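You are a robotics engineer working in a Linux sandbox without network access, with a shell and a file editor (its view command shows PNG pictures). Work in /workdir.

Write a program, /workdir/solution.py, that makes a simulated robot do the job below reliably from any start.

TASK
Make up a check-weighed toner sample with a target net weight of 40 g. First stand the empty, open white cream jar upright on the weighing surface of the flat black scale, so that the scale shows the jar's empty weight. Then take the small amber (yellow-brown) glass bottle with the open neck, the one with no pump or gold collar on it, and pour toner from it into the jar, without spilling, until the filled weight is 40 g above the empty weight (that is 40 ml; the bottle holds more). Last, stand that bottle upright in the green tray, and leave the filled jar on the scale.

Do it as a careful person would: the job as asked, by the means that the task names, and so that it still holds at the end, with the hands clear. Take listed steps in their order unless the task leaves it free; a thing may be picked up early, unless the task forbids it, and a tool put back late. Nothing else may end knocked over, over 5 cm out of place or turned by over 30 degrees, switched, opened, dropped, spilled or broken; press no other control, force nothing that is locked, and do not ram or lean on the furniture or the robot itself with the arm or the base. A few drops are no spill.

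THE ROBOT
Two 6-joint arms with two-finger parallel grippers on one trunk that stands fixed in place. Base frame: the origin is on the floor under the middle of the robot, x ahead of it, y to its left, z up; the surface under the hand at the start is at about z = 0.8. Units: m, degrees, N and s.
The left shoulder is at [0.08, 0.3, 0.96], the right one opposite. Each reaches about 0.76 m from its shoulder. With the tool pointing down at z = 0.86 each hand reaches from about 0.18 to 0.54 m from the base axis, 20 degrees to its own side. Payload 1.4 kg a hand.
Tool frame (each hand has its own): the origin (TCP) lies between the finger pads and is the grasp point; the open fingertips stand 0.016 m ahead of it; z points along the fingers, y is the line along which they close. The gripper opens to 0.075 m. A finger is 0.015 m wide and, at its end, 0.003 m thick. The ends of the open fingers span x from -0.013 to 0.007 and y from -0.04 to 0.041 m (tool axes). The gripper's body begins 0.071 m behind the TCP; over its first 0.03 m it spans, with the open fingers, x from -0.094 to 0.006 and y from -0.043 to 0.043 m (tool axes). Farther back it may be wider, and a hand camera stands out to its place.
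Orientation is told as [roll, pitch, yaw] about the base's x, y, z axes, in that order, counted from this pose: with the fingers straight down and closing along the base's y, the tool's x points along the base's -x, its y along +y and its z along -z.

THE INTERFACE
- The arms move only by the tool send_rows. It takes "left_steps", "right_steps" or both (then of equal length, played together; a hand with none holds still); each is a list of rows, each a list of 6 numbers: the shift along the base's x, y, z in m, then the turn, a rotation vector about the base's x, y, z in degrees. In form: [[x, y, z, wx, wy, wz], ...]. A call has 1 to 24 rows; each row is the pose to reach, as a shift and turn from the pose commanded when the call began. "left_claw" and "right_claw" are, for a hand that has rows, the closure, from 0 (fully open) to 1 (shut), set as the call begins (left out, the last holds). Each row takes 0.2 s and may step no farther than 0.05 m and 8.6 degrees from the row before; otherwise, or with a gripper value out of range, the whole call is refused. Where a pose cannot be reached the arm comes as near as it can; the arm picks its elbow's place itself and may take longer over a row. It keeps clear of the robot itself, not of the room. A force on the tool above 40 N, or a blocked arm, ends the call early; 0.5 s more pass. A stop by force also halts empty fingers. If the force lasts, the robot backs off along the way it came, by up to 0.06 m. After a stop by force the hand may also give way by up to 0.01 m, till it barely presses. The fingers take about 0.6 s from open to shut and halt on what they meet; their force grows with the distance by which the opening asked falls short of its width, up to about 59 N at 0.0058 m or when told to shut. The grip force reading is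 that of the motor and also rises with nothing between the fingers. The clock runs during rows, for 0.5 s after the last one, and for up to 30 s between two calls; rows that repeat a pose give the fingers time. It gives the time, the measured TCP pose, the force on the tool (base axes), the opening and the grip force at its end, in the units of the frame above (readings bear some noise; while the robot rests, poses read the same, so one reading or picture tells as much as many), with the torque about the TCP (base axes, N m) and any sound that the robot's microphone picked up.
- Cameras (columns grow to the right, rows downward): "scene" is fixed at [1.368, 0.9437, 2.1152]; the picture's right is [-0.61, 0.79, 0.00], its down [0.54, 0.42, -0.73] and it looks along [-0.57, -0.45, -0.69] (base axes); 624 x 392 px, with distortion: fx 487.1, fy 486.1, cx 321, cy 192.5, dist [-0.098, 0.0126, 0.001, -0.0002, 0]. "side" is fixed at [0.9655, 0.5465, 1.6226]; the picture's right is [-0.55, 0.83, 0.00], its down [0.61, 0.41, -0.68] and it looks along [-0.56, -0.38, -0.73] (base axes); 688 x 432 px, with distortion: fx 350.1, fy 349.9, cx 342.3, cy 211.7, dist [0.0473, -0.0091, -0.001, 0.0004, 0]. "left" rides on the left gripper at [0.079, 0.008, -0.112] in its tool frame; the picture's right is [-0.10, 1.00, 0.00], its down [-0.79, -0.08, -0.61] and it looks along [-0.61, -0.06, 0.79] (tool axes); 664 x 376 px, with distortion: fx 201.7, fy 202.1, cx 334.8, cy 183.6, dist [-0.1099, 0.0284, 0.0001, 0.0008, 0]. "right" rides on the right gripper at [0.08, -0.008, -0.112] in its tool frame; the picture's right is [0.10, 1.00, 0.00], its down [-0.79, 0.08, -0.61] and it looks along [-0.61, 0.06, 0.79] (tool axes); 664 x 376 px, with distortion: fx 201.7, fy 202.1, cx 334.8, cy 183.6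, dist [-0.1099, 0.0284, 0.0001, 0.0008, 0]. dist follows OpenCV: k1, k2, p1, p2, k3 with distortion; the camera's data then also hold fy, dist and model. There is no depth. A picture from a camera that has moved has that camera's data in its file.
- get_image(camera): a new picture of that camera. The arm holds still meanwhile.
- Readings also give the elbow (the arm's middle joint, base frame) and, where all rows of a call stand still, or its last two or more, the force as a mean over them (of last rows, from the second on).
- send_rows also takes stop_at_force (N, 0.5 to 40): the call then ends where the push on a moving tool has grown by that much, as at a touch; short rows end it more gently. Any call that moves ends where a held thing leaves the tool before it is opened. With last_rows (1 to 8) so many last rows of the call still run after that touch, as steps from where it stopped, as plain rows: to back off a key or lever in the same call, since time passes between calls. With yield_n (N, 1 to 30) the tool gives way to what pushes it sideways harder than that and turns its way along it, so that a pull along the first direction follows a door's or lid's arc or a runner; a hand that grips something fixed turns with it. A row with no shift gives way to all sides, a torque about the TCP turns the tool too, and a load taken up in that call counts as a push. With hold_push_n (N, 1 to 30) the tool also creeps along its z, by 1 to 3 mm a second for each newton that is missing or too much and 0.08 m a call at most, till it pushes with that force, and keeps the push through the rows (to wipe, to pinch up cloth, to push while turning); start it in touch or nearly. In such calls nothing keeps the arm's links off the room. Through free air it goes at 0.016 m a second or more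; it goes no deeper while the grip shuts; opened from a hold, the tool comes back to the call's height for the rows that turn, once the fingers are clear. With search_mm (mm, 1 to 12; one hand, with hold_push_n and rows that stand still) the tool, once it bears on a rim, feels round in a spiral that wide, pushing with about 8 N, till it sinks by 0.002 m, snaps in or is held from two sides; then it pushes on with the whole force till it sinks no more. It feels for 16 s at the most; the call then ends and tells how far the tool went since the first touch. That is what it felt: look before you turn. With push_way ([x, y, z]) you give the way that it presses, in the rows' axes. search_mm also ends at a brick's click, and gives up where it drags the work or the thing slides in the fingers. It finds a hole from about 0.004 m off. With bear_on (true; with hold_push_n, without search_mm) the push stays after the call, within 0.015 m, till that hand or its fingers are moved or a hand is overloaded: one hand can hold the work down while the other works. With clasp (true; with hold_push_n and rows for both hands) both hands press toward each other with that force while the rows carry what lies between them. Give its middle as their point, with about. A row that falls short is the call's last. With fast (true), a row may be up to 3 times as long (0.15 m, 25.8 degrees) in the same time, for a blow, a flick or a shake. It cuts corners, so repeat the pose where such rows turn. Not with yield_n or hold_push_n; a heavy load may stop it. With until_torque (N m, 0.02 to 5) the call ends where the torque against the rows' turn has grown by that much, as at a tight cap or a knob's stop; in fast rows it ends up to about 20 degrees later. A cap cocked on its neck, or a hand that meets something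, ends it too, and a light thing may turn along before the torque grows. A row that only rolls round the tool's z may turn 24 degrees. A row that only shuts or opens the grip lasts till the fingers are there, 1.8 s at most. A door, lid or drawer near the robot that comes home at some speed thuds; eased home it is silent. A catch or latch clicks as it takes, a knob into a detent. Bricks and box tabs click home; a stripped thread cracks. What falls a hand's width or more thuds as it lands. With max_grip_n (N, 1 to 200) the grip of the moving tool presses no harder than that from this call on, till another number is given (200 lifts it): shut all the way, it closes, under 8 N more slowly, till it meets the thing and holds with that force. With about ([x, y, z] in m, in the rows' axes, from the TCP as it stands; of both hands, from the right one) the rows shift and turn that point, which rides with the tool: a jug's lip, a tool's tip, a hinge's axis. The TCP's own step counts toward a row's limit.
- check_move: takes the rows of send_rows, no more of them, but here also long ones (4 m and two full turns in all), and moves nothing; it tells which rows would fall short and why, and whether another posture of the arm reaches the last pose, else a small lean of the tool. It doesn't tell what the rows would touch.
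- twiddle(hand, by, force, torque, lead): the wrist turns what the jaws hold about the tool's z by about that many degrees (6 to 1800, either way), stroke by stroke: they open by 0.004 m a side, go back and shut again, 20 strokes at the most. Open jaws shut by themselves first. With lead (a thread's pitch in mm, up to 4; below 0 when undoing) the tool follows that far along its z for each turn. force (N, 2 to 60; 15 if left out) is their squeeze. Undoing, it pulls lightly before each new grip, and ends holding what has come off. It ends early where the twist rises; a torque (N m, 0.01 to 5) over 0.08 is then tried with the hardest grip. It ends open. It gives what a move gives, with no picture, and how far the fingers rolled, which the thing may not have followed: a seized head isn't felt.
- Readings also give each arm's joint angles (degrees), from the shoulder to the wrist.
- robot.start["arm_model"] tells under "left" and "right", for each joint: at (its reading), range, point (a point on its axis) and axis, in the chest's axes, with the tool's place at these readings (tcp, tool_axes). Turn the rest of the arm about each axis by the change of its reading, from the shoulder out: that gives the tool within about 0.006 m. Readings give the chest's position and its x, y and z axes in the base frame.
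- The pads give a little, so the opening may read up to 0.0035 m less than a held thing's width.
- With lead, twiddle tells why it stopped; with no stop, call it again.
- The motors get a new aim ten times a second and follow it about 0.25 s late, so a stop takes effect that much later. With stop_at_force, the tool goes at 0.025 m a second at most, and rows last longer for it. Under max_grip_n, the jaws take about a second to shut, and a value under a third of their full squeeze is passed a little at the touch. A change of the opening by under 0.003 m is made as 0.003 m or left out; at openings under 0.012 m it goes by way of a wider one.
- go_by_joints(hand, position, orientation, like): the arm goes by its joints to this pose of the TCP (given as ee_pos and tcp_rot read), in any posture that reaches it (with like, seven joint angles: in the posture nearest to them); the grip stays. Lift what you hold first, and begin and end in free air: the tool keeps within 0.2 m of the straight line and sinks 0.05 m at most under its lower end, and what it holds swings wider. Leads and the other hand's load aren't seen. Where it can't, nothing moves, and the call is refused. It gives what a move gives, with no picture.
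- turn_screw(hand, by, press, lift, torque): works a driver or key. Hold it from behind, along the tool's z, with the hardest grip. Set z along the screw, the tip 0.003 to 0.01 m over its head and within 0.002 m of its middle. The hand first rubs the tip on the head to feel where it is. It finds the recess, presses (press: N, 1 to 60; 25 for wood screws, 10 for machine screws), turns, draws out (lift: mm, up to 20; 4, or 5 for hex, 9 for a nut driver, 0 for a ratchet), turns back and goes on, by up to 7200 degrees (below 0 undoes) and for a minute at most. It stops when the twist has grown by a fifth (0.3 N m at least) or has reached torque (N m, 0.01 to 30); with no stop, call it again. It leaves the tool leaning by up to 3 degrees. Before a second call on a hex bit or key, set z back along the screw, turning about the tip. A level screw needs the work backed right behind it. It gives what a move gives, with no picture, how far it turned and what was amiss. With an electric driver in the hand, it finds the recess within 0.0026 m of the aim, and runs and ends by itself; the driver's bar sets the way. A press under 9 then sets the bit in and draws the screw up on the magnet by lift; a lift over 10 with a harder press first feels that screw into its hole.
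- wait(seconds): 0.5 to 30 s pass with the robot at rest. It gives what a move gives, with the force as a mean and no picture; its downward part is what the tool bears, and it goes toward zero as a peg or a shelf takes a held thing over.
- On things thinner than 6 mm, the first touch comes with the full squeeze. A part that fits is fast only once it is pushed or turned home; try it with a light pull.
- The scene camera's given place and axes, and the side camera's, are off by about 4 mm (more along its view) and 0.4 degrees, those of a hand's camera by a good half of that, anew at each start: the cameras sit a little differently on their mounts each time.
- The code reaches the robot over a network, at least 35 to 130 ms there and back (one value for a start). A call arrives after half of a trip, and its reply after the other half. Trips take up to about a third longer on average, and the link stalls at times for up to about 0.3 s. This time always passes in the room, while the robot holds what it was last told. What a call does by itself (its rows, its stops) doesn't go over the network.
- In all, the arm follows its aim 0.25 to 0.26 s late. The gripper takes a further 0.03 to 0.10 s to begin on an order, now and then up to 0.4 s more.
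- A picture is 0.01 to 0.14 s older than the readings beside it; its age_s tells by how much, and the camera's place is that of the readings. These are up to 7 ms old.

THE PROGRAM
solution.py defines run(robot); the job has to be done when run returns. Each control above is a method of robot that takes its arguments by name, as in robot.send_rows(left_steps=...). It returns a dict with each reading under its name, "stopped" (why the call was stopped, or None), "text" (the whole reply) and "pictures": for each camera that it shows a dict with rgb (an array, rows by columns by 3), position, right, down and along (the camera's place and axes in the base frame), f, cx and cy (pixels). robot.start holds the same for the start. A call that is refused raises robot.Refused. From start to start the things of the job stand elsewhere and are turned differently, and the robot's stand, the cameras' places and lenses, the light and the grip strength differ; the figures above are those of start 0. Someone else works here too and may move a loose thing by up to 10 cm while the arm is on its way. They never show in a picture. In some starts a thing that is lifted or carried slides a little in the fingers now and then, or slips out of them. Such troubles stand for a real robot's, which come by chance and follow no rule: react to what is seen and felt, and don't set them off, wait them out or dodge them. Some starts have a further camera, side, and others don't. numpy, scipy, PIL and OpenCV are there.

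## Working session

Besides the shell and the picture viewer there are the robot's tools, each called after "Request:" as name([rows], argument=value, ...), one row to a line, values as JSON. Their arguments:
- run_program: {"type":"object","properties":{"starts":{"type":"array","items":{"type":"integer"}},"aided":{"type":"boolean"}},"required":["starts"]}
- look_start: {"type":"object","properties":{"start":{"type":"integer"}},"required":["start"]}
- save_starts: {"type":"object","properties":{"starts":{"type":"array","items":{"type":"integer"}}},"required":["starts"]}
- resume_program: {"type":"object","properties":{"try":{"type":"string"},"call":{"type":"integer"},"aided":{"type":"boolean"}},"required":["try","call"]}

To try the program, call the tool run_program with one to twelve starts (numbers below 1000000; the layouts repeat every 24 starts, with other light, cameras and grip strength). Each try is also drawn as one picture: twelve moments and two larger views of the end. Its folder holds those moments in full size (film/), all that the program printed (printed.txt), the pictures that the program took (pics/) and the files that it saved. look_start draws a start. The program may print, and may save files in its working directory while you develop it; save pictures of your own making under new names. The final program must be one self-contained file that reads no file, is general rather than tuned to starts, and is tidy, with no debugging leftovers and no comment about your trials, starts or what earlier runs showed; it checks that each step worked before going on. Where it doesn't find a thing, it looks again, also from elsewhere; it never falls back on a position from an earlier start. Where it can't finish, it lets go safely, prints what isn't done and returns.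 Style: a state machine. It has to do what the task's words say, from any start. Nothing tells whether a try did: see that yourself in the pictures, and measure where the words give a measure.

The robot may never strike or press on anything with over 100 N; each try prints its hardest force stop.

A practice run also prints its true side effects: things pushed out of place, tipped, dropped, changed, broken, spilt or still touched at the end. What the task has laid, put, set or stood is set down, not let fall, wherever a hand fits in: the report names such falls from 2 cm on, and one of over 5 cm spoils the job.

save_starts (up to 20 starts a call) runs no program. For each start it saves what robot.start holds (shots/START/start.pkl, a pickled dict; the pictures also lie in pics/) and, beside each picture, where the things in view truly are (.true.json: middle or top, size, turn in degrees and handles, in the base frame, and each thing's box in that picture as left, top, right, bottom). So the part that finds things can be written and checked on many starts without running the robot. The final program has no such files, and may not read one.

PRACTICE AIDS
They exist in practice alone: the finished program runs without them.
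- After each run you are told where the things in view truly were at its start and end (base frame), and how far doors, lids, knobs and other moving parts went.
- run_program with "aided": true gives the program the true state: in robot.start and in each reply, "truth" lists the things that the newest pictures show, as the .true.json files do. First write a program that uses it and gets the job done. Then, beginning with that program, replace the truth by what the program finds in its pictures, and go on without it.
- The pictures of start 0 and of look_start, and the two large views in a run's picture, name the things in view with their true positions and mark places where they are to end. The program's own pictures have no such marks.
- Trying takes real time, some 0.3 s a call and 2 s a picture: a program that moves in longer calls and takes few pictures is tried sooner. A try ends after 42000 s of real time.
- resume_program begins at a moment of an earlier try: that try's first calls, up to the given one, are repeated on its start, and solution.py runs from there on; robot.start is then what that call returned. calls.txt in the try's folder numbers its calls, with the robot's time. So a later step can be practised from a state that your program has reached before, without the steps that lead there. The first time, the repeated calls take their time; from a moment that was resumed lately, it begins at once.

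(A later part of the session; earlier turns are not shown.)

```bash
cd /workdir && cat src/70_bench.py
```

```text
# ----------------------------------------------------------------------------
# The robot at its bench: what it knows of the things there, and its basic skills
# ----------------------------------------------------------------------------

KINDS = (Scale, Tray, Bottle, Jar)
BENCH_MIDDLE = np.array([0.45, 0.0, TABLE])
LIFT = 0.055


class Bench:
    def __init__(self, robot):
        self.robot, self.reading = robot, dict(robot.start)
        self.arms = [Arm(robot, self.reading, hand) for hand in HANDS]
        self.camera_errors = {name: np.zeros(6) for name in robot.start["pictures"] if name not in HANDS}
        self.things, self.last_seen = {}, dict.fromkeys(KINDS, BENCH_MIDDLE)
        self.album = collections.deque(maxlen=16)
        self.clutter = np.zeros(MAP.shape[:2], np.float32)

    def other(self, arm):
        return self.arms[1 - self.arms.index(arm)]

    def holder(self, kind):
        return next((arm for arm in self.arms if isinstance(arm.grip, kind)), None)

    @property
    def free_arms(self):
        return [arm for arm in self.arms if not arm.grip]

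    @property
    def missing(self):
        return [kind for kind in KINDS if kind not in self.things and not self.holder(kind)]

    @property
    def ground(self):
        """The map's cells at the height where a vessel would stand."""
        bases = [self.things[kind] for kind in (Scale, Tray) if kind in self.things]
        return at_height(MAP, TABLE + sum(base.FLOOR * base.covers(MAP) for base in bases))

    def room(self, arm, without=None, other_postures=None):
        """The room round an arm, with the other arm where it is or in the given postures.
        A missing thing may be anywhere, and an arm that does not know its errors stays higher."""
        other = self.other(arm)
        postures = np.reshape(other.joints if other_postures is None else other_postures, (-1, 6))
        things = [thing for kind, thing in self.things.items() if kind is not without]
        clutter = 0 * self.clutter if self.missing else self.clutter
        top = CLUTTER_TOP + (0.04 if len(arm.sightings) < 2 else 0.0)
        return Room(things, other.spheres(postures, other.grip).reshape(-1, 4), clutter, top)

    def wait(self, seconds):
        self.reading.update(self.robot.wait(seconds=seconds))
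        for arm in self.arms:
            arm.check_grip()

    # Moving

    def move(self, arm, goal):
        for waypoints in itertools.islice(routes(arm, self.room(arm), goal), 6):
            if arm.can_follow(waypoints):
                return arm.follow(waypoints, 0.6 if arm.grip else 1.0, USUAL_LEAD)
        arm.tried.append(goal)
        raise Blocked(f"the {arm.hand} arm found no clear route")

    def rise(self, arm, height):
        plan = plan_rise(arm, self.room(arm), height).needed_for("rise")
        arm.follow(plan.joints, 0.25 if arm.grip else 0.4, np.where(USUAL_LEAD > 0, 2 * USUAL_LEAD, arm.lead))

    def rise_clear(self, arm):
        """Lifts what the hand holds off the bench, or an empty hand over anything that may stand near it."""
        clear = TABLE + LIFT if arm.grip else CLUTTER_TOP + 0.02
        for _ in range(3):
            spheres = arm.spheres(arm.joints, arm.grip)[7:]
            height = np.clip(clear - (spheres[:, 2] - spheres[:, 3]).min(), 0.0, 0.06)
            if height > 0.015 and plan_rise(arm, self.room(arm), height).cost < np.inf:
                self.rise(arm, height)

    def park(self, *arms):
        for arm in arms:
            side = -arm.chain.sign
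            goal = arm.nominal.solve(np.array([0.3, 0.52 * side, 1.02]), leaning(42.0 * side, 15.0))[0]
            if length(goal - arm.goal) > 1.0:
                if min(self.room(arm).clearance(arm.spheres(arm.joints, arm.grip))) < 0.02:
                    self.rise_clear(arm)
                self.move(arm, goal)

    # Looking

    def look(self, arm):
        picture = arm.snap().placed(*arm.camera)
        picture.blockers = np.r_[arm.spheres(arm.joints, arm.grip)[7:-3], self.room(arm).spheres]
        return picture

    def overview(self):
        """Pictures of the fixed cameras, by name."""
        pictures = {}
        for name, error in self.camera_errors.items():
            picture = Picture(self.robot.get_image(camera=name)["pictures"][name]).nudged(error)
            picture.blockers = np.vstack([arm.spheres(arm.joints, arm.grip) for arm in self.arms])
            pictures[name] = picture
        return pictures

    def align_fixed_cameras(self):
        for name, picture in self.overview().items():
            outline = self.things[Scale].outline(picture.position)
            fit = fit_outline(lambda twist: (picture.nudged(twist), outline), [0.005] * 3 + [0.5] * 3)
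            log('  align', name, round(fit.support, 2), round(fit.visible, 2), (fit.values * ([1e3] * 3 + [1] * 3)).round(1))  #DEV
            if fit.support > 0.5 and fit.visible > 0.5:
                self.camera_errors[name] += fit.values

    def views(self, arms, target, distance, elevation, count, judge=None, other_postures=None):
        """Brings one of the arms to one view of a place after another, for as long as asked."""
        used = []
        for _ in range(count + 3):
            apart = [] if len(arms) > 1 else other_postures
            plans = [plan_view(arm, self.room(arm, None, apart), target, distance, elevation, used, judge)
                     for arm in arms]
            plan = min(plans, key=lambda plan: plan.cost)
            if plan.cost == np.inf:
                return
            plan.needed_for('view')  #DEV
            try:
                if len(arms) > 1:
                    self.park(self.other(plan.arm))
                self.move(plan.arm, plan.joints[0])
            except Blocked:
                continue
            yield plan.arm
            used.append(unit(target - plan.arm.camera[0]))
            if len(used) == count:
                return

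    def find(self, kind):
        """Looks closely at one likely place after another, until the thing is seen there."""
        self.park(*self.free_arms)
        search = Search(kind, self.ground, self.last_seen[kind])
        for picture in self.overview().values():
            self.album.append(picture)
            search.add(picture)
        for _ in range(6):
            guess = search.best()
            log('  guess', kind.NAME, guess.foot, round(float(search.score.max()), 2))  #DEV
            thing = self.examine(guess, search)
            if thing:
                self.things[kind] = thing
                return
            search.doubt(guess)
        raise Trouble(f"the {kind.NAME} was not found")

    def examine(self, guess, search):
        """The thing near the guess, if two close views agree on it. An arm that
        does not know its errors yet can only tell roughly, and one view has to do."""
        distance, elevation = (0.22, 45.0) if isinstance(guess, Vessel) else (0.3, 60.0)
        places = []
        for arm in self.views(self.free_arms, guess.at(guess.HEIGHT / 2 * UP), distance, elevation, 4):
            picture = self.look(arm)
            rough = recognise(picture, guess, search.ground)
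            if rough and not arm.sightings:
                return rough
            if arm.sightings:
                self.album.append(picture)
            thing = rough and refit(picture, rough)
            if thing:
                for place in places:
                    if length(place - thing.foot) < 0.013:
                        return type(thing)(at_height((place + thing.foot) / 2, rough.foot[2]), thing.axes)
                places.append(thing.foot)
            search.add(picture)
            if not thing and length(search.best().foot - guess.foot) > 0.05:
                break
        return None

    def map_clutter(self):
        self.clutter = clutter_map(self.album, self.things.values())

    def confirm(self, kind):
        """Makes sure that the cameras do not show a thing somewhere else than it was."""
        search = Search(kind, MAP, self.things[kind].foot)
        for picture in [*self.overview().values(), *map(self.look, self.arms)]:
            search.add(picture)
        log('  confirm', kind.NAME, ((search.best().foot - self.things[kind].foot) * 1e3).round(), round(float(search.score.max()), 2), round(float(search.score_near(self.things[kind])), 2))  #DEV
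        if search.score.max() > max(search.score_near(self.things[kind]), 0.1) + 0.08:
            self.lose(kind)

    def track(self, kind, *arms):
        """Measures anew where a thing is, with the first of the arms' cameras that
        shows it. Gives the place of its foot as it appears to that arm."""
        for arm in arms:
            thing = refit(self.look(arm), self.things[kind])
            if thing:
                self.things[kind] = kind(at_height(thing.foot, self.things[kind].foot[2]), thing.axes)
                return thing.foot
        self.lose(kind)

    def track_held(self, arm, tolerance=0.0):
        """Measures how the held vessel sits between the fingers; a change under the tolerance is ignored."""
        picture, ends = self.look(arm), [0 * UP, arm.grip.HEIGHT * UP]
        picture.blockers = picture.blockers[len(arm.grip.SPHERES):]
        grip = refit_grip(picture, arm.grip, arm.pose)
        if grip and length(grip.at(ends) - arm.grip.at(ends)).max() > tolerance:
            arm.grip = grip

    def check_hold(self, arm, tolerance=0.0):
        self.track_held(arm, tolerance)
        if arm.holds_badly:
            raise Trouble(f"the {arm.grip.NAME} has slid in the {arm.hand} hand")

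    def lose(self, kind):
        self.last_seen[kind] = self.things.pop(kind).foot
        raise Trouble(f"the {kind.NAME} is not seen where it was")

    def read(self, arms):
        grams = (read_display(self.look(arm), self.things[Scale]) for arm in arms)
        return next((value for value in grams if value is not None), None)

    def weigh(self, arms, count):
        """The mean of some readings in a row that agree and have stopped rising, or None."""
        grams = []
        for _ in range(count + 8):
            self.wait(0.5)
            grams.append(self.read(arms))
            last = [value for value in grams if value is not None][-count:]
            if len(last) == count and np.ptp(last) <= 1 + count // 3 and last[-1] <= max(last[:-1]):
                return float(np.mean(last))
            if grams[-3:] == [None] * 3:
                break
        return None

    # Taking up and setting down

    def approach(self, arm, kind, R):
        """Brings the open fingers round a vessel, steered by the hand's camera; gives where it is."""
        planned = self.things[kind]
        for back in (0.065, 0.04, 0.0):
            foot = self.track(kind, arm)
            if length(foot - planned.foot) > 0.025:
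                self.lose(kind)
            arm.reach(foot + kind.GRIP_HEIGHT * UP - back * R[:, 2], R, 0.35)
            arm.settle()
        return self.track(kind, arm)

    def pick(self, arm, kind, lean):
        self.park(self.other(arm))
        plan = plan_pick(arm, self.room(arm, kind), self.things[kind], lean).needed_for(f"take the {kind.NAME}")
        self.move(arm, plan.joints[0])
        with arm.trying(plan):
            foot = self.approach(arm, kind, leaning(plan.heading, lean))
            grip = kind(foot, turn(2, plan.heading)).seen_from(*arm.pose)
            off_centre = grip.at(kind.GRIP_HEIGHT * UP)
            log('  off centre', off_centre)  #DEV
            if length(off_centre) < 0.012:
                arm.work_fingers(1.0, max_grip_n=kind.GRIP_FORCE)
                self.wait(0.5)
            if not -0.006 < arm.gap - 2 * kind.RADIUS < 0.003:
                self.lose(kind)
        arm.grip = grip.slid(0.0, -off_centre[1])
        self.last_seen[kind] = self.things.pop(kind).foot
        self.rise(arm, LIFT)
        self.check_hold(arm)

    def put(self, arm, plan):
        """Lowers the held vessel from the plan's first posture until it stands, and lets go."""
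        kind, upright = type(arm.grip), turn(2, plan.heading)
        arm.settle(0.005)
        arm.follow(plan.joints[1:-2], 0.3)
        self.track_held(arm)
        arm.reach(*arm.grip.tool_for(plan.spot + HOVER * UP, upright), 0.3)
        arm.settle()
        for depth in np.arange(HOVER - 0.005, -0.03, -0.004):
            arm.reach(*arm.grip.tool_for(plan.spot + depth * UP, upright), 0.2)
            height = arm.held.foot[2] - plan.spot[2]
            if depth < min(height - 0.01, -0.006):
                break
        else:
            raise Trouble(f"the {kind.NAME} did not come to stand")
        arm.reach(*arm.grip.tool_for(plan.spot + (height - 0.004) * UP, upright), 0.2)
        self.things[kind] = kind(at_height(arm.held.foot, plan.spot[2]))
        arm.let_go()
        self.rise(arm, 0.065)

    def put_aside(self, arm, near):
        """Stands the held vessel on the bare bench, between places that are known to be on it."""
        corners = [self.last_seen[type(arm.grip)]] + [thing.foot for thing in self.things.values()]
        shares = np.random.default_rng(0).dirichlet([0.4] * len(corners), 300)
        spots = at_height(np.r_[corners[:1], shares @ corners], TABLE)
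        cost = 4.0 * length(spots - near)
        for thing in self.things.values():
            cost[thing.covers(spots, arm.grip.RADIUS + 0.005)] = np.inf
        best = np.argsort(cost)[:60]
        plan = plan_put(arm, self.room(arm), arm.grip, spots[best], cost[best]).needed_for("put its load aside")
        self.move(arm, plan.joints[0])
        self.put(arm, plan)
```

```bash
cd /workdir && cat src/40_arm.py src/50_planning.py
```

```text
# ----------------------------------------------------------------------------
# The arms: readings, self-calibration and moves
# ----------------------------------------------------------------------------

OPEN = 0.075
USUAL_LEAD = np.array([0.0, 0.0, 0.005, 0.0, 0.0, 0.0])
ERROR_SPREAD = np.array([
    0.6, 0.6, 0.6, 4.0, 2.0, 3.5,  # the joints' offsets
    0.003, 0.003, 0.003,  # the base's shift
    0.002, 0.002, 0.0035, 0.25, 0.25, 0.25,  # the camera's shift and turn on its mount
    0.02, 0.02, 4.0])  # the shift and yaw of the scale that is sighted
VIEW_SPREAD = np.array([0.001] * 3 + [0.25] * 3)
# A finger as rows of spheres: tool z, their places along tool x, and the finger's thickness.
FINGER = [(0.012, (0.002, -0.006), 0.006), (0.0, (0.002, -0.008, -0.016), 0.008),
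          (-0.015, (0.0, -0.015, -0.028), 0.012), (-0.03, (-0.002, -0.022, -0.042), 0.017),
          (-0.045, (-0.005, -0.03, -0.056), 0.024), (-0.058, (-0.006, -0.044, -0.082), 0.025)]


class Trouble(Exception):
    """A step of the job has not worked."""


class Blocked(Trouble):
    """An arm has no clear route to where it should go, and has not moved."""


def twist_between(first, second):
    return np.concatenate([second[0] - first[0], to_rotvec(second[1] @ first[1].swapaxes(-1, -2))], -1)


def gripper_spheres(gap, sign):
    """Fingers, body, motor, stalk and camera, as (x, y, z, radius) in the tool's frame."""
    fingers = [(x, side * (gap + thickness) / 2, z, thickness / 2)
               for z, places, thickness in FINGER for x in places for side in (-1, 1)]
    body = [(x, y, -0.082, 0.019) for x in (-0.012, -0.044, -0.076) for y in (-0.026, 0, 0.026)]
    motor = [(-0.044, 0.0, z, 0.036) for z in (-0.105, -0.135)]
    camera = [(x, -0.008 * sign, -0.12, r) for x, r in ((0.02, 0.015), (0.05, 0.012), (0.086, 0.019))]
    return np.array(fingers + body + motor + camera)


class Arm:
    def __init__(self, robot, reading, hand):
        self.robot, self.reading, self.hand = robot, reading, hand
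        self.nominal = Chain(hand)
        self.home = self.joints
        self.aim, self.goal, self.lead = self.read_pose, self.home, np.zeros(6)
        self.grip = None
        self.tried = []
        self.forget()
        picture, (position, R) = self.snap(), self.read_pose
        self.mount = (picture.position - position) @ R, R.T @ picture.axes
        self.frame = picture.placed(*self.mount)

    # Where it is

    @property
    def read_pose(self):
        R = Rotation.from_euler("xyz", self.reading[f"{self.hand}_tcp_rot"], degrees=True)
        return np.array(self.reading[f"{self.hand}_ee_pos"]), R.as_matrix() @ FINGERS_DOWN

    @property
    def joints(self):
        return self.nominal.solve(*self.read_pose)[0]

    @property
    def pose(self):
        return self.chain.pose(self.joints)

    @property
    def gap(self):
        return self.reading[f"{self.hand}_finger_gap"]

    @property
    def held(self):
        return self.grip.carried_by(*self.pose)

    @property
    def holds_badly(self):
        """Whether the held vessel has slid far from where the fingers are meant to hold it."""
        return bool(self.grip) and length(self.grip.at(self.grip.GRIP_HEIGHT * UP)) > 0.015

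    def tool_spheres(self, grip):
        tool = gripper_spheres(2 * grip.RADIUS if grip else OPEN, self.chain.sign)
        return np.r_[np.c_[grip.at(grip.SPHERES[:, :3]), grip.SPHERES[:, 3]], tool] if grip else tool

    def spheres(self, joints, grip=None):
        """Spheres that cover the arm's links (the first seven), what it holds, and the gripper."""
        (shoulder, elbow, forearm, wrist, tcp), R = self.chain.links(joints)
        links = [(shoulder + elbow) / 2, *np.linspace(elbow, forearm, 5), wrist]
        tool = self.tool_spheres(grip)
        centres = np.concatenate(
            [np.stack(links, -2), tcp[..., None, :] + tool[:, :3] @ R.swapaxes(-1, -2)], -2)
        radii = np.r_[0.05, 0.06, 0.05, 0.045, 0.04, 0.045, 0.055, tool[:, 3]]
        return np.concatenate([centres, np.ones_like(centres[..., :1]) * radii[:, None]], -1)

    # The camera, and what its views of the scale tell about the arm

    def snap(self):
        return Picture(self.robot.get_image(camera=self.hand)["pictures"][self.hand])

    def would_show(self, point, position, R, grip):
        """Whether the camera would see a point past the gripper, with the tool at this pose."""
        self.frame.blockers = self.tool_spheres(grip)[:-3]
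        return self.frame.shows(apply(R.swapaxes(-1, -2), point - position), 10)

    def forget(self):
        self.sightings, self.error, self.spread = [], np.zeros(18), ERROR_SPREAD.copy()
        self.refine_error()

    def camera_pose(self, joints, error):
        position, R = Chain(self.hand, error, self.home).pose(joints)
        place, axes = self.mount
        return position + R @ (place + error[9:12]), R @ from_rotvec(error[12:15]) @ axes

    @property
    def camera(self):
        return self.camera_pose(self.joints, self.error)

    def mismatch(self, joints, scale, view):
        """How far a view (the camera's pose in the scale's frame) is from the expected one,
        and how the expected one changes with the error."""
        def miss(error):
            seen = view.carried_by(*scale.slid(*error[15:]).pose)
            return twist_between(self.camera_pose(joints, error), seen.pose)

        now, steps = miss(self.error), ERROR_SPREAD * 1e-3
        return now, np.stack([now - miss(self.error + step) for step in np.diag(steps)], 1) / steps

    def sight(self, picture, scale):
        """Refines the arm's error from a picture of the scale, if that is seen in it."""
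        expected = scale.slid(*self.error[15:])
        jacobian = self.mismatch(self.joints, scale, Thing(*self.camera).seen_from(*expected.pose))[1]
        spread = np.linalg.cholesky(jacobian @ self.covariance @ jacobian.T + np.diag(3 * VIEW_SPREAD) ** 2)
        outline = expected.outline(picture.position)
        fit = fit_outline(lambda values: (picture.nudged(spread @ values), outline), np.ones(6))
        log('  sight', self.hand, round(fit.support, 2), round(fit.visible, 2), (spread @ fit.values * ([1e3] * 3 + [1] * 3)).round(1))  #DEV
        if fit.support > 0.7 and fit.visible > 0.6:
            seen = picture.nudged(spread @ fit.values)
            view = Thing(seen.position, seen.axes).seen_from(*expected.pose)
            scatter = spread @ np.linalg.inv(fit.information + 0.01 * np.eye(6)) @ spread.T
            self.sightings.append((self.joints, scale, view, np.linalg.inv(scatter + np.diag(VIEW_SPREAD ** 2))))
            self.refine_error()
            log('  error', round(self.misfit, 1), (self.error * ([1] * 6 + [1e3] * 6 + [1] * 3 + [1e3, 1e3, 1])).round(1))  #DEV

    def anchor(self, scale):
        """From now on, the scale that has been sighted is taken to lie just here."""
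        self.sightings = [(joints, scale, *rest) for joints, _, *rest in self.sightings]
        self.error[15:], self.spread[15:] = 0.0, 1e-5
        self.refine_error()

    def refine_error(self):
        for _ in range(4):
            information, pull, self.misfit = np.diag(self.spread ** -2), -self.error / self.spread ** 2, 0.0
            for *sighting, weight in self.sightings:
                miss, jacobian = self.mismatch(*sighting)
                information += jacobian.T @ weight @ jacobian
                pull += jacobian.T @ weight @ miss
                self.misfit = max(self.misfit, miss @ weight @ miss)
            self.covariance = np.linalg.inv(information)
            self.error = self.error + self.covariance @ pull
        self.chain = Chain(self.hand, self.error, self.home)

    # Moves. The arm is meant to be at `goal`; it is commanded to `aim`, which lies beyond
    # the goal by `lead`, to make up for sag and friction.

    @property
    def miss(self):
        return twist_between(self.read_pose, self.nominal.pose(self.goal))

    def paced(self, waypoints, pace):
        """Joints for each row through the waypoints, easing in and out; pace 1 is the longest rows."""
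        corners = np.vstack([self.goal, waypoints])
        path = np.vstack([np.linspace(a, b, 30) for a, b in zip(corners, corners[1:])])
        position, R = self.nominal.pose(path)
        steps = np.maximum(length(np.diff(position, axis=0)) / 0.035,
                           length(to_rotvec(R[1:] @ R[:-1].swapaxes(1, 2))) / 7.0)
        progress = np.r_[0.0, np.cumsum(steps / pace + 1e-9)]
        count = np.arange(math.ceil(min(progress[-1] + 2, 2 * progress[-1])))
        speed = np.minimum(np.minimum(count, count[::-1]) + 1, 3)
        marks = np.cumsum(speed) / speed.sum() * progress[-1]
        return np.stack([np.interp(marks, progress, q) for q in path.T], 1)

    def can_follow(self, waypoints):
        """Asks the robot whether its own limits let it through the waypoints."""
        path = self.paced(waypoints, 1.0)
        path = path[::-math.ceil(len(path) / 24)][::-1]
        rows = twist_between(self.aim, self.nominal.pose(path))
        for before, turned in zip(rows[:, 3:], rows[1:, 3:]):
            if length(turned - before) > 180.0:
                turned -= 360.0 * unit(turned)
        try:
            reply = self.robot.check_move(**{f"{self.hand}_steps": rows.tolist()})
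        except self.robot.Refused:
            log('  CHECK refused')  #DEV
            return False
        if any("fall short" in key for key in reply): log('  CHECK', reply['text'][:200], np.round(waypoints[-1]))  #DEV
        return not any("fall short" in key for key in reply)

    def follow(self, waypoints, pace=1.0, lead=None):
        path = self.paced(waypoints, pace)
        limit = np.array([0.025] * 3 + [3.0] * 3)
        lead = self.lead if lead is None else np.clip(lead, -limit, limit)
        change = lead - self.lead
        change /= max(1.0, length(change[:3]) / 0.012 / len(path), length(change[3:]) / 1.2 / len(path))
        leads = np.linspace(self.lead, self.lead + change, len(path) + 1)[1:]
        position, R = self.nominal.pose(path)
        self.goal, self.lead = path[-1], leads[-1]
        self.send(position + leads[:, :3], from_rotvec(leads[:, 3:]) @ R)

    def reach(self, position, R, pace):
        """Goes straight to a pose close by."""
        joints, slack = self.chain.solve(position, R)
        if slack < 0.2:
            raise Trouble(f"the {self.hand} arm cannot reach that far")
        self.follow([joints], pace)

    def send(self, position, R, **options):
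        for first in range(0, len(position), 24):
            part = position[first:first + 24], R[first:first + 24]
            rows = twist_between(self.aim, part)
            reply = self.robot.send_rows(**{f"{self.hand}_steps": rows.tolist()}, **options)
            self.reading.update(reply)
            self.aim = part[0][-1], part[1][-1]
            log(f"   {self.hand[0]} t={reply['t']} n={len(rows)} p={self.pose[0]} miss={(self.miss * ([1e3] * 3 + [1] * 3)).round(1)} lead={(self.lead[:3] * 1e3).round(0)} gap={self.gap}", reply['stopped'] or '', *[v for k, v in reply.items() if 'reach' in k or 'sound' in k or 'heard' in k])  #DEV
            if reply["stopped"] or any("out of reach" in key for key in reply):
                self.aim, self.goal, self.lead = self.read_pose, self.joints, np.zeros(6)
                self.check_grip()
                raise Trouble(f"the {self.hand} arm was stopped on its way")
            self.check_grip()

    def settle(self, tolerance=0.002, tries=3):
        """Leads the aim past the goal by as much as the arm stays short of it."""
        for _ in range(tries):
            if length(self.miss[:3]) < tolerance and length(self.miss[3:]) < 600 * tolerance:
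                break
            self.follow([self.goal], lead=self.lead + self.miss)

    @contextlib.contextmanager
    def trying(self, plan):
        """If what follows goes wrong, later plans prefer other postures."""
        try:
            yield
        except Trouble:
            self.tried.append(plan.joints[0])
            raise

    def work_fingers(self, closure, **options):
        self.send(*[np.array([part] * 2) for part in self.aim], **{f"{self.hand}_claw": closure}, **options)

    def check_grip(self):
        if self.grip and self.gap < 2 * self.grip.RADIUS - 0.012:
            name, self.grip = self.grip.NAME, None
            raise Trouble(f"the {name} slipped out of the {self.hand} hand")

    def let_go(self):
        self.grip = None
        for _ in range(3):
            if self.gap < OPEN - 0.001:
                self.work_fingers(0.0)


# ----------------------------------------------------------------------------
# Planning: many candidate postures are tried on a model of the room
# ----------------------------------------------------------------------------

CELL = 0.005
MAP_X, MAP_Y = np.arange(0.15, 1.0, CELL), np.arange(-0.75, 0.75, CELL)
MAP = np.stack([*np.meshgrid(MAP_X, MAP_Y, indexing="ij"), np.full((len(MAP_X), len(MAP_Y)), TABLE)], -1)
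CLUTTER_TOP = TABLE + 0.105
HOVER = 0.012
# Where the bottle's lip is at each tilt, from the middle of the jar's mouth. Until the bottle
# is level, toner creeps back along its neck, so the shoulder has to be over the mouth too.
POUR_TILTS = np.array([58.0, 66.0, 74.0, 82.0, 90.0, 97.0, 104.0])
LIP_AHEAD = np.array([0.009, 0.009, 0.009, 0.007, 0.002, 0.0, 0.0])
LIP_ABOVE = np.array([0.046, 0.038, 0.031, 0.025, 0.02, 0.017, 0.015])


class Room:
    """What an arm has to keep clear of: known things, spheres (the other arm), and
    clutter up to some height, given as each map cell's distance from the nearest unknown thing."""

    def __init__(self, things, spheres, clutter, top):
        self.things, self.spheres, self.clutter, self.top = things, spheres, clutter, top

    def clearance(self, spheres):
        """Least distance of an arm's spheres from known things, and from clutter."""
        centres, radii = spheres[..., :3], spheres[..., 3]
        free = np.min([centres[..., 2] - TABLE] + [thing.distance(centres) for thing in self.things], 0)
        gaps = [free - radii, (Stand(np.zeros(3)).distance(centres) - radii)[..., 5:] - 0.01,
                length(centres[..., :6, :] - centres[..., -1:, :]) - radii[..., :6] - 0.02]
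        if len(self.spheres):
            bulky = radii.reshape(-1, radii.shape[-1])[0] > 0.005
            own, other = centres[..., bulky, :].reshape(-1, 3), self.spheres
            apart = (cdist(own, other[:, :3]) - other[:, 3]).min(1).reshape(radii[..., bulky].shape)
            gaps.append((apart - radii[..., bulky] - 0.01) / 2)
        cells = (centres[..., 1::-1] - [MAP_Y[0], MAP_X[0]]) / CELL
        clutter = prism_distance(sample(self.clutter, cells), centres[..., 2] - self.top) - radii
        return np.concatenate(gaps, -1).min(-1), clutter.min(-1)


def shortfall(value, least, ample):
    """A cost that is 0 from `ample` up, grows to 1 at `least` and is infinite below it."""
    return np.where(value < least, np.inf, np.clip((ample - value) / (ample - least), 0, 1) ** 2)


class Plan:
    """The cheapest of some candidate paths, given as tool poses (steps x candidates)."""

    def __init__(self, arm, room, position, R, cost=0.0, grip=None, least=0.002, ample=0.02):
        joints, slack = arm.chain.solve(position, R)
        cost = cost + shortfall(slack.min(0), 1.0, 12.0)
        for tried in arm.tried:
            cost = cost + 2.0 * np.exp(-(length(joints[0] - tried) / 25.0) ** 2)
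        self.arm, self.cost = arm, np.inf
        order = np.argsort(cost)
        for batch in np.array_split(order, math.ceil(len(order) / 40)):
            if cost[batch[0]] >= self.cost:
                break
            known, clutter = [c.min(0) for c in room.clearance(arm.spheres(joints[:, batch], grip))]
            total = cost[batch] + shortfall(known, least, ample) + np.maximum(ample - clutter, 0) / 0.02
            if total.min() < self.cost:
                self.cost, self.index = total.min(), batch[total.argmin()]
                self.joints = joints[:, self.index]
                self.note = (round(slack[:, self.index].min()), round(known[total.argmin()] * 1e3), round(clutter[total.argmin()] * 1e3))  #DEV

    def needed_for(self, purpose):
        if self.cost == np.inf:
            raise Trouble(f"the {self.arm.hand} arm has no safe way to {purpose}")
        log('  plan', purpose, self.arm.hand, round(self.cost, 2), self.note, self.joints[0].round(0))  #DEV
        return self


def ideal_grip(kind, lean):
    """A vessel in the tool's frame, its x being the way that the fingers lean."""
    return kind(np.zeros(3)).seen_from(kind.GRIP_HEIGHT * UP, leaning(0.0, lean))


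def plan_pick(arm, room, thing, lean):
    """A straight way in along the fingers; the plan also tells their heading."""
    swing = np.arange(-120.0, 121.0, 6.0)
    heading = heading_of(thing.foot - arm.chain.base) + swing
    R = leaning(heading, lean)
    back = np.array([0.1, 0.065, 0.03, 0.0, 0.02])[:, None, None]
    rise = np.array([0.015, 0.0, 0.0, 0.0, 0.04])[:, None, None]
    position = thing.foot + (thing.GRIP_HEIGHT + rise) * UP - back * R[..., 2]
    plan = Plan(arm, room, position, R, 0.5 * (swing / 90.0) ** 2, ample=0.015)
    if plan.cost < np.inf:
        plan.heading = heading[plan.index]
    return plan


def plan_put(arm, room, grip, spots, cost):
    """A way down to one of the spots; at long reach it starts a little tipped."""
    spot, swing, tip = combinations(np.arange(len(spots)), np.arange(-90.0, 91.0, 10.0), [0.0, 8.0, 16.0])
    heading = heading_of(spots[spot] - arm.chain.base) + swing
    share = np.array([1.0, 0.7, 0.4, 0.0, 0.0])[:, None]
    height = np.array([0.055, 0.042, 0.03, HOVER, 0.0])[:, None, None]
    poses = grip.tool_for(spots[spot] + height * UP, turn(2, heading) @ turn(1, -tip * share))
    above_floor = type(grip)(grip.at(0.015 * UP), grip.axes)
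    cost = cost[spot] + 0.5 * (swing / 90.0) ** 2 + tip / 100.0
    plan = Plan(arm, room, *poses, cost, above_floor, 0.005, 0.015)
    if plan.cost < np.inf:
        plan.spot, plan.heading = spots[spot[plan.index]], heading[plan.index]
    return plan


def plan_rise(arm, room, height):
    """A straight way up; where the reach is short it also draws the hand back or tips it."""
    position, R = arm.chain.pose(arm.goal)
    backward = unit(np.cross(UP, R[:, 1]))
    back, tip = combinations([0.0, 0.25, 0.5, 0.8, 1.2], [0.0, 8.0, 16.0])
    share = np.array([0.4, 0.7, 1.0])[:, None]
    position = position + share[..., None] * height * (UP + back[:, None] * backward)
    return Plan(arm, room, position, R @ turn(1, -tip * share), 0.1 * back + tip / 100.0, arm.grip, -0.04, 0.01)


def pouring_pose(grip, jar, way, tilt, rise=0.0):
    """The tool's pose that tilts the bottle with its lip over the jar and its shoulder just
    clear of the rim. The way is the heading of the pour, its change with each degree of tilt,
    the bottle's roll about its own axis, and the room that the lower finger needs then."""
    heading, drift, roll, lift = way
    heading = heading + drift * (tilt - 85.0)
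    tipped = turn(2, heading) @ turn(1, tilt)
    ahead, above = np.interp(tilt, POUR_TILTS, LIP_AHEAD), np.interp(tilt, POUR_TILTS, LIP_ABOVE) + lift + rise
    lip = jar.foot + ahead[..., None] * toward(heading) + (jar.HEIGHT + above)[..., None] * UP
    return grip.tool_for(lip - tipped @ [Bottle.MOUTH, 0.0, Bottle.HEIGHT], tipped @ turn(2, roll))


def plan_pour(arm, room, grip, jar, display, origin):
    """A way to pour: if possible from the side that the bottle comes from,
    and so that the hand's own camera sees the display."""
    ways = combinations(np.arange(0.0, 360.0, 4.0), [-0.5, 0.0, 0.5],
                        np.arange(-50.0, 51.0, 10.0), [0.0, 0.007, 0.014])
    tilts, rise = np.r_[POUR_TILTS[0], POUR_TILTS][:, None], np.eye(len(POUR_TILTS) + 1, 1) * 0.015
    cost = 0.5 * ways[1] ** 2 + 0.6 * (ways[2] / 40.0) ** 2 + ways[3] / 0.015
    cost += 0.5 + 0.5 * toward(ways[0]) @ toward(heading_of(origin - jar.foot))
    position, R = pouring_pose(grip, jar, ways, tilts, rise)
    for end in display.at([[-0.022, 0.0, 0.0], [0.022, 0.0, 0.0]]):
        cost += 0.15 * (~arm.would_show(end, position[4::2], R[4::2], grip)).sum(0)
    plan = Plan(arm, room, position, R, cost, grip, 0.002, 0.007)
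    if plan.cost < np.inf:
        plan.way = [values[plan.index] for values in ways]
    return plan


def plan_beside(arm, room, jar, pouring):
    """A posture that holds the bottle upright beside the jar, close to a pouring posture."""
    side, swing = combinations(np.arange(0.0, 360.0, 15.0), np.arange(-90.0, 91.0, 10.0))
    foot = jar.foot + 0.085 * toward(side) + 0.035 * UP
    position, R = arm.grip.tool_for(foot, turn(2, heading_of(foot - arm.chain.base) + swing))
    cost = length(arm.chain.solve(position, R)[0] - pouring) / 100.0 + 0.5 * (swing / 90.0) ** 2
    cost += 8.0 * length(position - arm.chain.pose(pouring)[0])
    return Plan(arm, room, position[None], R[None], cost, arm.grip, 0.012, 0.025)


def plan_view(arm, room, target, distance, elevation, used=(), judge=None):
    """A posture whose camera sees the target past the fingers, from about this distance and
    elevation, and not from the directions already used; judge(joints) may add a cost."""
    swing, lean, spin, aside, stretch = combinations(
        np.arange(-75.0, 76.0, 15.0), np.arange(-10.0, 51.0, 10.0), np.arange(-90.0, 91.0, 30.0),
        np.arange(-45.0, 46.0, 15.0), [1.0, 1.15, 1.3, 1.5, 1.75])
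    R = leaning(heading_of(target - arm.chain.base) + swing, lean) @ turn(2, spin)
    ray = unit(np.stack([np.tan(np.radians(aside)), np.full(len(aside), -0.45), np.ones(len(aside))], 1))
    ray = apply(R @ arm.mount[1], ray)
    camera = target - distance * stretch[:, None] * ray
    cost = 1.5 * (stretch - 1) + 0.3 * np.abs(aside / 30.0) ** 1.5 + 0.1 * (swing ** 2 + spin ** 2) / 60.0 ** 2
    cost += ((np.degrees(np.arcsin(-ray[:, 2])) - elevation) / 40.0) ** 2
    for direction in used:
        cost += 1.5 * np.exp(-(length(ray - direction) / 0.4) ** 2)
    for corner in target + 0.028 * toward([45, 135, 225, 315]):
        cost[hidden(corner, camera, room.spheres)] += 1.0
    position = camera - R @ arm.mount[0]
    if judge:
        cost += judge(arm.chain.solve(position, R)[0])
    return Plan(arm, room, position[None], R[None], cost, arm.grip, 0.02, 0.035)


def level_paths(arm, goal, random):
    """Paths (steps x candidates) on which the tool turns evenly and goes straight,
    or else round or over what is in its way; the lowest come first."""
    start, end, count = arm.chain.pose(arm.goal), arm.chain.pose(goal), 400
    twist, share = twist_between(start, end), np.linspace(0.0, 1.0, 30)[:, None]
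    bulge = random.normal(0.0, [0.09, 0.09, 0.05], (count, 3)) * np.linspace(0.0, 1.0, count)[:, None] ** 0.7
    bulge[:, 2] = np.abs(bulge[:, 2])
    bulge = bulge[np.argsort(length(bulge * [1, 1, 6]))]
    profile = np.sin(np.pi * share ** np.exp(random.uniform(-0.7, 0.9, count)))
    position = (start[0] + share * twist[:3])[:, None] + profile[..., None] * bulge
    joints, slack = arm.chain.solve(position, (from_rotvec(share * twist[3:]) @ start[1])[:, None])
    smooth = np.abs(np.diff(joints, axis=0)).max((0, 2)) < 15.0
    return joints[:, smooth & (slack.min(0) > min(*slack[[0, -1], 0], 3.0) - 0.1)]


def joint_paths(arm, goal, random):
    """Paths (steps x candidates) that are straight in the joints, or raised and drawn in on the way."""
    start, count = arm.goal, 400
    shares = np.stack([random.uniform(0.0, 0.4, count), random.uniform(0.6, 1.0, count)])
    size = np.linspace(0.0, 1.6, count) ** 0.8
    shoulder, elbow = random.uniform(-40, 5, (2, count)) * size, random.uniform(-30, 35, (2, count)) * size
    detour = random.normal(0.0, 10.0, (2, count, 6)) * size[:, None]
    detour[..., 1:4] = np.stack([shoulder, elbow, -(shoulder + elbow) * random.uniform(0, 1, (2, count))], -1)
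    vias = np.clip(start + shares[..., None] * (goal - start) + detour,
                   np.minimum.reduce([JOINT_MIN + [4, 4, 25, 4, 4, 4], start, goal]),
                   np.maximum.reduce([JOINT_MAX - 4, start, goal]))
    corners = [start, *vias, goal]
    return np.concatenate([np.linspace(a, b, n) for a, b, n in zip(corners, corners[1:], (8, 14, 8))])


def routes(arm, room, goal):
    """Clear paths to the goal, best first. An open vessel is carried level and no higher than it has to be."""
    random = np.random.default_rng(len(arm.tried))
    makers = (level_paths, joint_paths) if arm.grip else (joint_paths,)
    paths = np.concatenate([make(arm, goal, random) for make in makers], 1)
    ends = arm.chain.pose(np.array([arm.goal, goal]))
    end_room = room.clearance(arm.spheres(np.array([arm.goal, goal]), arm.grip))
    passable = []
    for batch in np.split(paths, [1, *range(10, paths.shape[1], 30)], 1):
        position, R = arm.chain.pose(batch)
        lack = np.zeros(batch.shape[1])
        for free, at_ends, weight in zip(room.clearance(arm.spheres(batch, arm.grip)), end_room, (1.0, 0.6)):
            wanted = (at_ends + 0.15 * length(position[..., None, :] - ends[0])).min(-1)
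            lack = np.maximum(lack, weight * (np.minimum(wanted, 0.03) - free).max(0))
        if arm.grip:
            steepest = max(35.0, arm.grip.carried_by(*ends).tilt.max() + 1.0)
            lack[arm.grip.carried_by(position, R).tilt.max(0) > steepest] = np.inf
        for path, missing in zip(batch.swapaxes(0, 1), lack):
            if missing < 0.003:
                if arm.grip: log('  carry', *[np.round(v, 3) for h in [arm.grip.carried_by(*arm.chain.pose(path))] for v in (h.foot[0], h.foot[15], h.foot[-1], h.foot[:, 2].max(), round(h.tilt.max()))])  #DEV
                yield path
            elif missing < 0.016:
                passable.append((missing, path))
    for _, path in sorted(passable, key=lambda entry: entry[0]):
        log('  route lacks', _)  #DEV
        yield path
```

```bash
cd /workdir && cat src/10_geometry.py src/30_things.py
```

```text
import collections
import contextlib
import functools
import itertools
import math

import cv2
import numpy as np
from scipy.spatial.distance import cdist
from scipy.spatial.transform import Rotation

HANDS = ("left", "right")
UP = np.array([0.0, 0.0, 1.0])

# ----------------------------------------------------------------------------
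# Rotations and arm kinematics (m, degrees; everything takes stacked arrays)
# ----------------------------------------------------------------------------

FINGERS_DOWN = np.diag([-1.0, 1.0, -1.0])
JOINT_MIN = np.array([-148.0, -88.0, 2.0, -88.0, 2.0, -118.0])
JOINT_MAX = np.array([173.0, 118.0, 175.0, 88.0, 178.0, 118.0])
SHOULDER_OFFSET = 0.02
UPPER_ARM = 0.264
FOREARM = np.array([-0.06, 0.0, 0.245])
WRIST_LINK = 0.074
WRIST_TO_TCP = np.array([0.044, 0.0, 0.1663])
ELBOW_PLAY = math.radians(8.0)


def turn(axis, degrees):
    """Rotation about the x (0), y (1) or z (2) axis."""
    angle = np.radians(np.asarray(degrees, float))
    i, j = (axis + 1) % 3, (axis + 2) % 3
    R = np.zeros(angle.shape + (3, 3))
    R[..., axis, axis] = 1.0
    R[..., i, i] = R[..., j, j] = np.cos(angle)
    R[..., j, i] = np.sin(angle)
    R[..., i, j] = -np.sin(angle)
    return R


def from_rotvec(vector):
    return Rotation.from_rotvec(vector, degrees=True).as_matrix()


def to_rotvec(R):
    return Rotation.from_matrix(R).as_rotvec(degrees=True)


def apply(R, vector):
    return (R @ np.asarray(vector, float)[..., None])[..., 0]


def length(vector):
    return np.linalg.norm(vector, axis=-1)


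def unit(vector):
    return vector / (length(vector)[..., None] + 1e-12)


def heading_of(vector):
    return np.degrees(np.arctan2(vector[..., 1], vector[..., 0]))


def toward(heading):
    return turn(2, heading)[..., 0]


def wrap(degrees):
    return (degrees + 180.0) % 360.0 - 180.0


def at_height(point, z):
    point = np.array(point, float)
    point[..., 2] = z
    return point


def leaning(heading, lean):
    """Tool orientation whose fingers lean from straight down toward a heading."""
    return turn(2, heading) @ turn(1, -np.asarray(lean, float)) @ FINGERS_DOWN


def combinations(*axes):
    """Every combination of the axes' values, as one flat array for each axis."""
    return [a.ravel() for a in np.meshgrid(*axes, indexing="ij")]


class Chain:
    """One arm's linkage. It differs from its readings by offsets of its joints and its base.
    A shift makes up for the joints' offsets in the home posture; near full stretch it fades."""

    def __init__(self, hand, error=np.zeros(9), home=np.zeros(6)):
        self.sign = -1.0 if hand == "left" else 1.0
        self.offsets = error[:6]
        self.base = np.array([0.06, -0.3 * self.sign, 0.96]) + error[6:9]
        self.shift = self.unshifted(home - self.offsets)[0][-1] - self.unshifted(home)[0][-1]

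    def unshifted(self, joints):
        q = np.asarray(joints, float) + self.offsets
        R = turn(2, self.sign * q[..., 0])
        points = [self.base + R[..., 0] * SHOULDER_OFFSET]
        for i, link in ((1, UPPER_ARM * UP), (2, FOREARM), (3, WRIST_LINK * UP)):
            R = R @ turn(1, q[..., i])
            points.append(points[-1] + R @ link)
        R = R @ turn(0, self.sign * (q[..., 4] - 90.0)) @ turn(2, self.sign * q[..., 5])
        return points + [points[-1] + R @ WRIST_TO_TCP], R

    def shift_at(self, points):
        shoulder, elbow, forearm = points[:3]
        outward = unit(forearm - shoulder)
        give = ELBOW_PLAY * length(np.cross(elbow - shoulder, outward))
        return np.minimum(give / (np.abs(outward @ self.shift) + 1e-9), 1.0)[..., None] * self.shift

    def links(self, joints):
        """Shoulder, elbow, forearm end, wrist and TCP, then the tool's orientation."""
        points, R = self.unshifted(joints)
        return np.array(points) + self.shift_at(points), R

    def pose(self, joints):
        points, R = self.links(joints)
        return points[-1], R

    def solve(self, position, R):
        """Joint readings for a tool pose, and their slack: degrees to the nearest
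        joint limit or half the millimetres to full stretch; below 0 is out of reach."""
        joints, slack = self.solve_unshifted(position, R)
        for _ in range(3 if self.shift.any() else 0):
            joints, slack = self.solve_unshifted(position - self.shift_at(self.unshifted(joints)[0]), R)
        return joints, slack

    def solve_unshifted(self, position, R):
        wrist = position - R @ WRIST_TO_TCP - self.base
        yaw = heading_of(wrist)
        local = turn(2, -yaw) @ R
        swing = np.degrees(np.arcsin(np.clip(-local[..., 1, 2], -1.0, 1.0)))
        roll = np.degrees(np.arctan2(local[..., 1, 0], local[..., 1, 1]))
        pitch = np.arctan2(local[..., 0, 2], local[..., 2, 2])
        pitch = np.where(pitch < -np.pi / 2, pitch + 2 * np.pi, pitch)
        out = length(wrist[..., :2]) - SHOULDER_OFFSET - WRIST_LINK * np.sin(pitch)
        up = wrist[..., 2] - WRIST_LINK * np.cos(pitch)
        span, forearm = np.hypot(out, up), length(FOREARM)
        cosine = (span ** 2 - UPPER_ARM ** 2 - forearm ** 2) / (2 * UPPER_ARM * forearm)
        bend = np.arccos(np.clip(cosine, -1.0, 1.0))
        shoulder = np.arctan2(out, up) - np.arctan2(
            forearm * np.sin(bend), UPPER_ARM + forearm * np.cos(bend))
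        elbow = bend - np.arctan2(FOREARM[0], FOREARM[2])
        planar = np.degrees([shoulder, elbow, pitch - shoulder - elbow])
        q = np.stack([self.sign * yaw, *planar, 90.0 + self.sign * swing, self.sign * roll], -1)
        q = q - self.offsets
        slack = np.minimum(q - JOINT_MIN, JOINT_MAX - q).min(-1)
        return q, np.minimum(slack, 500.0 * (UPPER_ARM + forearm - span))


# ----------------------------------------------------------------------------
# The shapes of the things of the job
# ----------------------------------------------------------------------------

TABLE = 0.8


def rounded_rectangle(width, depth, radius, spacing):
    """Points round a rectangle with rounded corners, and their outward normals."""
    points, normals = [], []
    for quarter, (across, along) in enumerate([(width, depth), (depth, width)] * 2):
        R = turn(2, 90 * quarter)
        count = round((along - 2 * radius) / spacing)
        for share in (np.arange(count) + 0.5) / count - 0.5:
            points.append(R @ [across / 2, (along - 2 * radius) * share, 0])
            normals.append(R[:, 0])
        for way in toward([15, 45, 75]) if radius > spacing / 2 else []:
            points.append(R @ ([across / 2 - radius, along / 2 - radius, 0] + radius * way))
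            normals.append(R @ way)
    return np.array(points), np.array(normals)


def ring_of_spheres(radius, z, size):
    """Spheres (x, y, z, radius) that fill out a round body's edge at one height."""
    return [(*((radius - size) * way + z * UP), size) for way in toward(np.arange(0, 360, 45))]


def block_distance(points, size, corner, top, wall=None):
    """Distance from an upright block with rounded corners, or from its wall alone."""
    flat = np.abs(points[..., :2]) - (np.asarray(size) / 2 - corner)
    side = length(np.maximum(flat, 0)) + np.minimum(flat.max(-1), 0) - corner
    if wall is not None:
        side = np.abs(side + wall / 2) - wall / 2
    return prism_distance(side, points[..., 2] - top)


def prism_distance(side, above):
    outside = np.hypot(np.maximum(side, 0), np.maximum(above, 0))
    return outside + np.minimum(np.maximum(side, above), 0)


class Thing:
    """Where a thing is, or a stack of places where it may be: its foot's middle and its axes."""

    PLANES = ("light",)

    def __init__(self, foot, axes=np.eye(3)):
        self.foot, self.axes = np.asarray(foot, float), axes

    @property
    def pose(self):
        return self.foot, self.axes

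    def at(self, local):
        return self.foot + apply(self.axes, local)

    def local(self, point):
        return (point - self.foot) @ self.axes

    def slid(self, dx, dy, yaw=0.0, dz=0.0):
        return type(self)(self.foot + [dx, dy, dz], turn(2, yaw) @ self.axes)

    def seen_from(self, position, R):
        """The thing in the frame of a tool at this pose."""
        return type(self)((self.foot - position) @ R, R.T @ self.axes)

    def carried_by(self, position, R):
        """The thing, given in the tool's frame, when the tool is at this pose."""
        return type(self)(position + R @ self.foot, R @ self.axes)

    def tool_for(self, foot, axes):
        """The tool's pose that brings the thing, given in the tool's frame, to a place."""
        R = axes @ self.axes.T
        return foot - R @ self.foot, R

    @property
    def tilt(self):
        return np.degrees(np.arccos(np.clip(self.axes[..., 2, 2], -1.0, 1.0)))

    def covers(self, points, margin=0.0):
        """Whether points lie over or under the thing, widened by a margin."""
        return block_distance(self.local(points), self.SIZE, self.RADIUS, 1.0) < margin

    def outline(self, eye, like=None):
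        """The edges that an eye sees of the thing, or the same ones as it sees of one close by."""
        points, tangents, outward, polarity = self.edges((like or self).local(eye))
        return Outline(self.at(points), tangents @ self.axes.T, outward @ self.axes.T, polarity)


class Stand(Thing):
    """The robot's own plate, mast and shoulders."""

    def distance(self, points):
        shoulders = np.abs(points - [0.06, 0.0, 0.0]) - [0.0, 0.3, 0.0]
        return np.minimum.reduce([
            block_distance(points - [0.04, 0.0, 0.0], [0.25, 0.87], 0.0, 0.865),
            block_distance(points - [-0.05, 0.0, 0.0], 0.08, 0.04, 2.0),
            block_distance(shoulders, 0.13, 0.065, 1.01)])


class Display(Thing):
    SIZE = np.array([0.061, 0.025])
    FRAME = rounded_rectangle(*SIZE, 0.001, 0.004)
    TEXT = rounded_rectangle(0.044, 0.016, 0.001, 0.008)[0]

    def edges(self, eye):
        points, outward = self.FRAME
        return points, np.cross(UP, outward), outward, -np.ones(len(points))


class Scale(Thing):
    """Its x runs along the display's text, its y from the display to the pan."""

    NAME = "scale"
    SIZE, RADIUS, HEIGHT, FLOOR = np.array([0.17, 0.22]), 0.02, 0.018, 0.018
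    PAN, PAN_SIZE = np.array([0.0, 0.018, HEIGHT]), np.array([0.146, 0.14])
    DISPLAY = np.array([0.0, -0.086, 0.0184])
    RIM = rounded_rectangle(0.1685, 0.2187, RADIUS, 0.008)

    @property
    def display(self):
        return Display(self.at(self.DISPLAY), self.axes)

    def edges(self, eye):
        rim, out = self.RIM
        far = ((eye - rim) * out).sum(1) < 0
        points = np.r_[rim[far] + 0.0166 * UP, Display.FRAME[0] + self.DISPLAY]
        outward = np.r_[out[far], Display.FRAME[1]]
        polarity = np.where(np.arange(len(points)) < far.sum(), 1, -1)
        return points, np.cross(UP, outward), outward, polarity

    def distance(self, points):
        return block_distance(self.local(points), self.SIZE, self.RADIUS, self.HEIGHT + 0.003)

    def spots(self):
        """The pan's middle, or a little nearer to the robot where that is far away, and its cost."""
        middle = self.at(self.PAN)
        nearer = -np.clip(length(middle[:2]) - 0.52, 0.0, 0.035) * toward(heading_of(middle))
        return self.at([self.PAN + np.clip(nearer @ self.axes, -0.025, 0.025)]), np.zeros(1)

    def carries(self, jar):
        off = np.abs(self.local(jar.foot) - self.PAN)
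        return off[2] < 0.005 and (off[:2] < self.PAN_SIZE / 2 - 0.025).all()


class Tray(Thing):
    NAME, PLANES = "tray", ("green",)
    SIZE, RADIUS, HEIGHT, FLOOR = np.array([0.24, 0.18]), 0.016, 0.035, 0.004
    RIM = rounded_rectangle(*SIZE, RADIUS, 0.012)
    BOTTOM = rounded_rectangle(*(SIZE - 0.012), RADIUS, 0.012)

    def edges(self, eye):
        (rim, rim_out), (bottom, bottom_out) = self.RIM, self.BOTTOM
        far = ((eye - rim) * rim_out).sum(1) < 0.15 * eye[2]
        near = ((eye - bottom) * bottom_out).sum(1) > 0.25 * eye[2]
        points = np.r_[rim[far] + (self.HEIGHT - 0.001) * UP, bottom[near] + 0.001 * UP]
        outward = np.r_[rim_out[far], bottom_out[near]]
        return points, np.cross(UP, outward), outward, -np.ones(len(points))

    def distance(self, points):
        return block_distance(self.local(points), self.SIZE, self.RADIUS, self.HEIGHT, wall=0.008)

    def spots(self):
        """Places on the floor, well inside the wall, and their costs."""
        u, v = combinations(np.linspace(-1, 1, 11), np.linspace(-1, 1, 7))
        spots = np.stack([0.075 * u, 0.045 * v, np.full(len(u), self.FLOOR)], 1)
        return self.at(spots), 0.3 * np.maximum(u ** 4, v ** 4) + 0.02 * (u ** 2 + v ** 2)

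    def carries(self, bottle):
        return self.covers(bottle.foot, -0.02)


class Vessel(Thing):
    """A round thing. SIDES are stretches of its wall (radius and height of both ends, number
    of points); ARCS are half circles (radius, height, 1 on the eye's side or -1 beyond,
    polarity, number of points); those with a polarity lie inside the silhouette and show from above."""

    def edges(self, eye):
        facing, reach = heading_of(eye), max(length(eye[:2]), 1e-3)
        parts = []
        for r0, z0, r1, z1, count in self.SIDES:
            share = ((np.arange(count) + 0.5) / count)[:, None]
            grazing = (r0 + (r1 - r0) / (z1 - z0) * (eye[2] - z0)) / reach
            for side in (-1, 1) if abs(grazing) < 0.8 else ():
                way = toward(np.full(count, facing + side * math.degrees(math.acos(grazing))))
                along = (r1 - r0) * way + (z1 - z0) * UP
                parts.append((r0 * way + z0 * UP + share * along, unit(along), way, np.zeros(count)))
        for radius, z, side, polarity, count in self.ARCS:
            if polarity and eye[2] < z + 0.12 * reach:
                continue
            flip = 1.0 if eye[2] > z else -1.0
            way = side * flip * toward(facing + np.linspace(-60, 60, count))
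            outward = way + (UP if z > self.HEIGHT / 2 else -UP) * (polarity == 0)
            parts.append((radius * way + z * UP, np.cross(UP, way), outward, np.full(count, polarity)))
        return [np.concatenate(column) for column in zip(*parts)]

    def distance(self, points):
        points = self.local(points)
        off_axis = length(points[..., :2])
        return np.min([prism_distance(off_axis - r, points[..., 2] - z) for r, z in self.STEPS], 0)


class Jar(Vessel):
    NAME = "jar"
    SIZE, RADIUS, HEIGHT = 0.068, 0.034, 0.056
    GRIP_HEIGHT, GRIP_FORCE = 0.027, 35
    STEPS = [(RADIUS, 0.041), (0.03, HEIGHT)]
    SIDES = [(RADIUS, 0.004, RADIUS, 0.038, 6), (0.03, 0.047, 0.03, HEIGHT, 2)]
    ARCS = [(0.033, 0.002, 1, 0, 7), (0.0335, 0.039, 1, -1, 7), (0.0265, HEIGHT, 1, 1, 9),
            (0.03, HEIGHT, -1, 0, 9)]
    SPHERES = np.array(ring_of_spheres(0.035, 0.01, 0.012) + ring_of_spheres(0.034, 0.04, 0.016))


class Bottle(Vessel):
    NAME, PLANES = "bottle", ("light", "amber")
    SIZE, RADIUS, HEIGHT, MOUTH = 0.044, 0.022, 0.088, 0.008
    GRIP_HEIGHT, GRIP_FORCE = 0.034, 50
    STEPS = [(RADIUS, 0.061), (0.016, 0.068), (0.01, HEIGHT)]
    SIDES = [(RADIUS, 0.004, RADIUS, 0.058, 8), (RADIUS, 0.059, 0.0095, 0.073, 4),
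             (0.0093, 0.074, 0.0093, HEIGHT, 4), (0.0197, 0.006, 0.0197, 0.056, 6)]
    ARCS = [(0.0215, 0.0003, 1, 0, 7), (0.0197, 0.0045, 1, 0, 7), (0.0093, HEIGHT, -1, 0, 5)]
    SPHERES = np.array(ring_of_spheres(0.023, 0.005, 0.006) + ring_of_spheres(RADIUS, 0.055, 0.008)
                       + [(0, 0, z, 0.022) for z in (0.022, 0.035, 0.048)] + [(0, 0, 0.08, 0.012)])
```

```bash
cd /workdir && cat dev/lg; ls runs | tail -12; dev/lg 017_start59 'STATE|TROUBLE|plan|carry|off centre' 80
```

```text
#!/bin/bash
# lg RUN [from-regex] [lines]
grep -v -E '^   [lr] t=.*gap=[0-9.]* *$|    read|  sight|  error|plan view|plan rise' /workdir/runs/$1/log.txt | sed -n "/${2:-.}/,\$p" | head -${3:-200} | cut -c1-170
016_start57
016_start58
017_start51
017_start59
017_start60
017_start61
017_start63
017_start65
017_start66
017_start67
017_start68
017_start70
```

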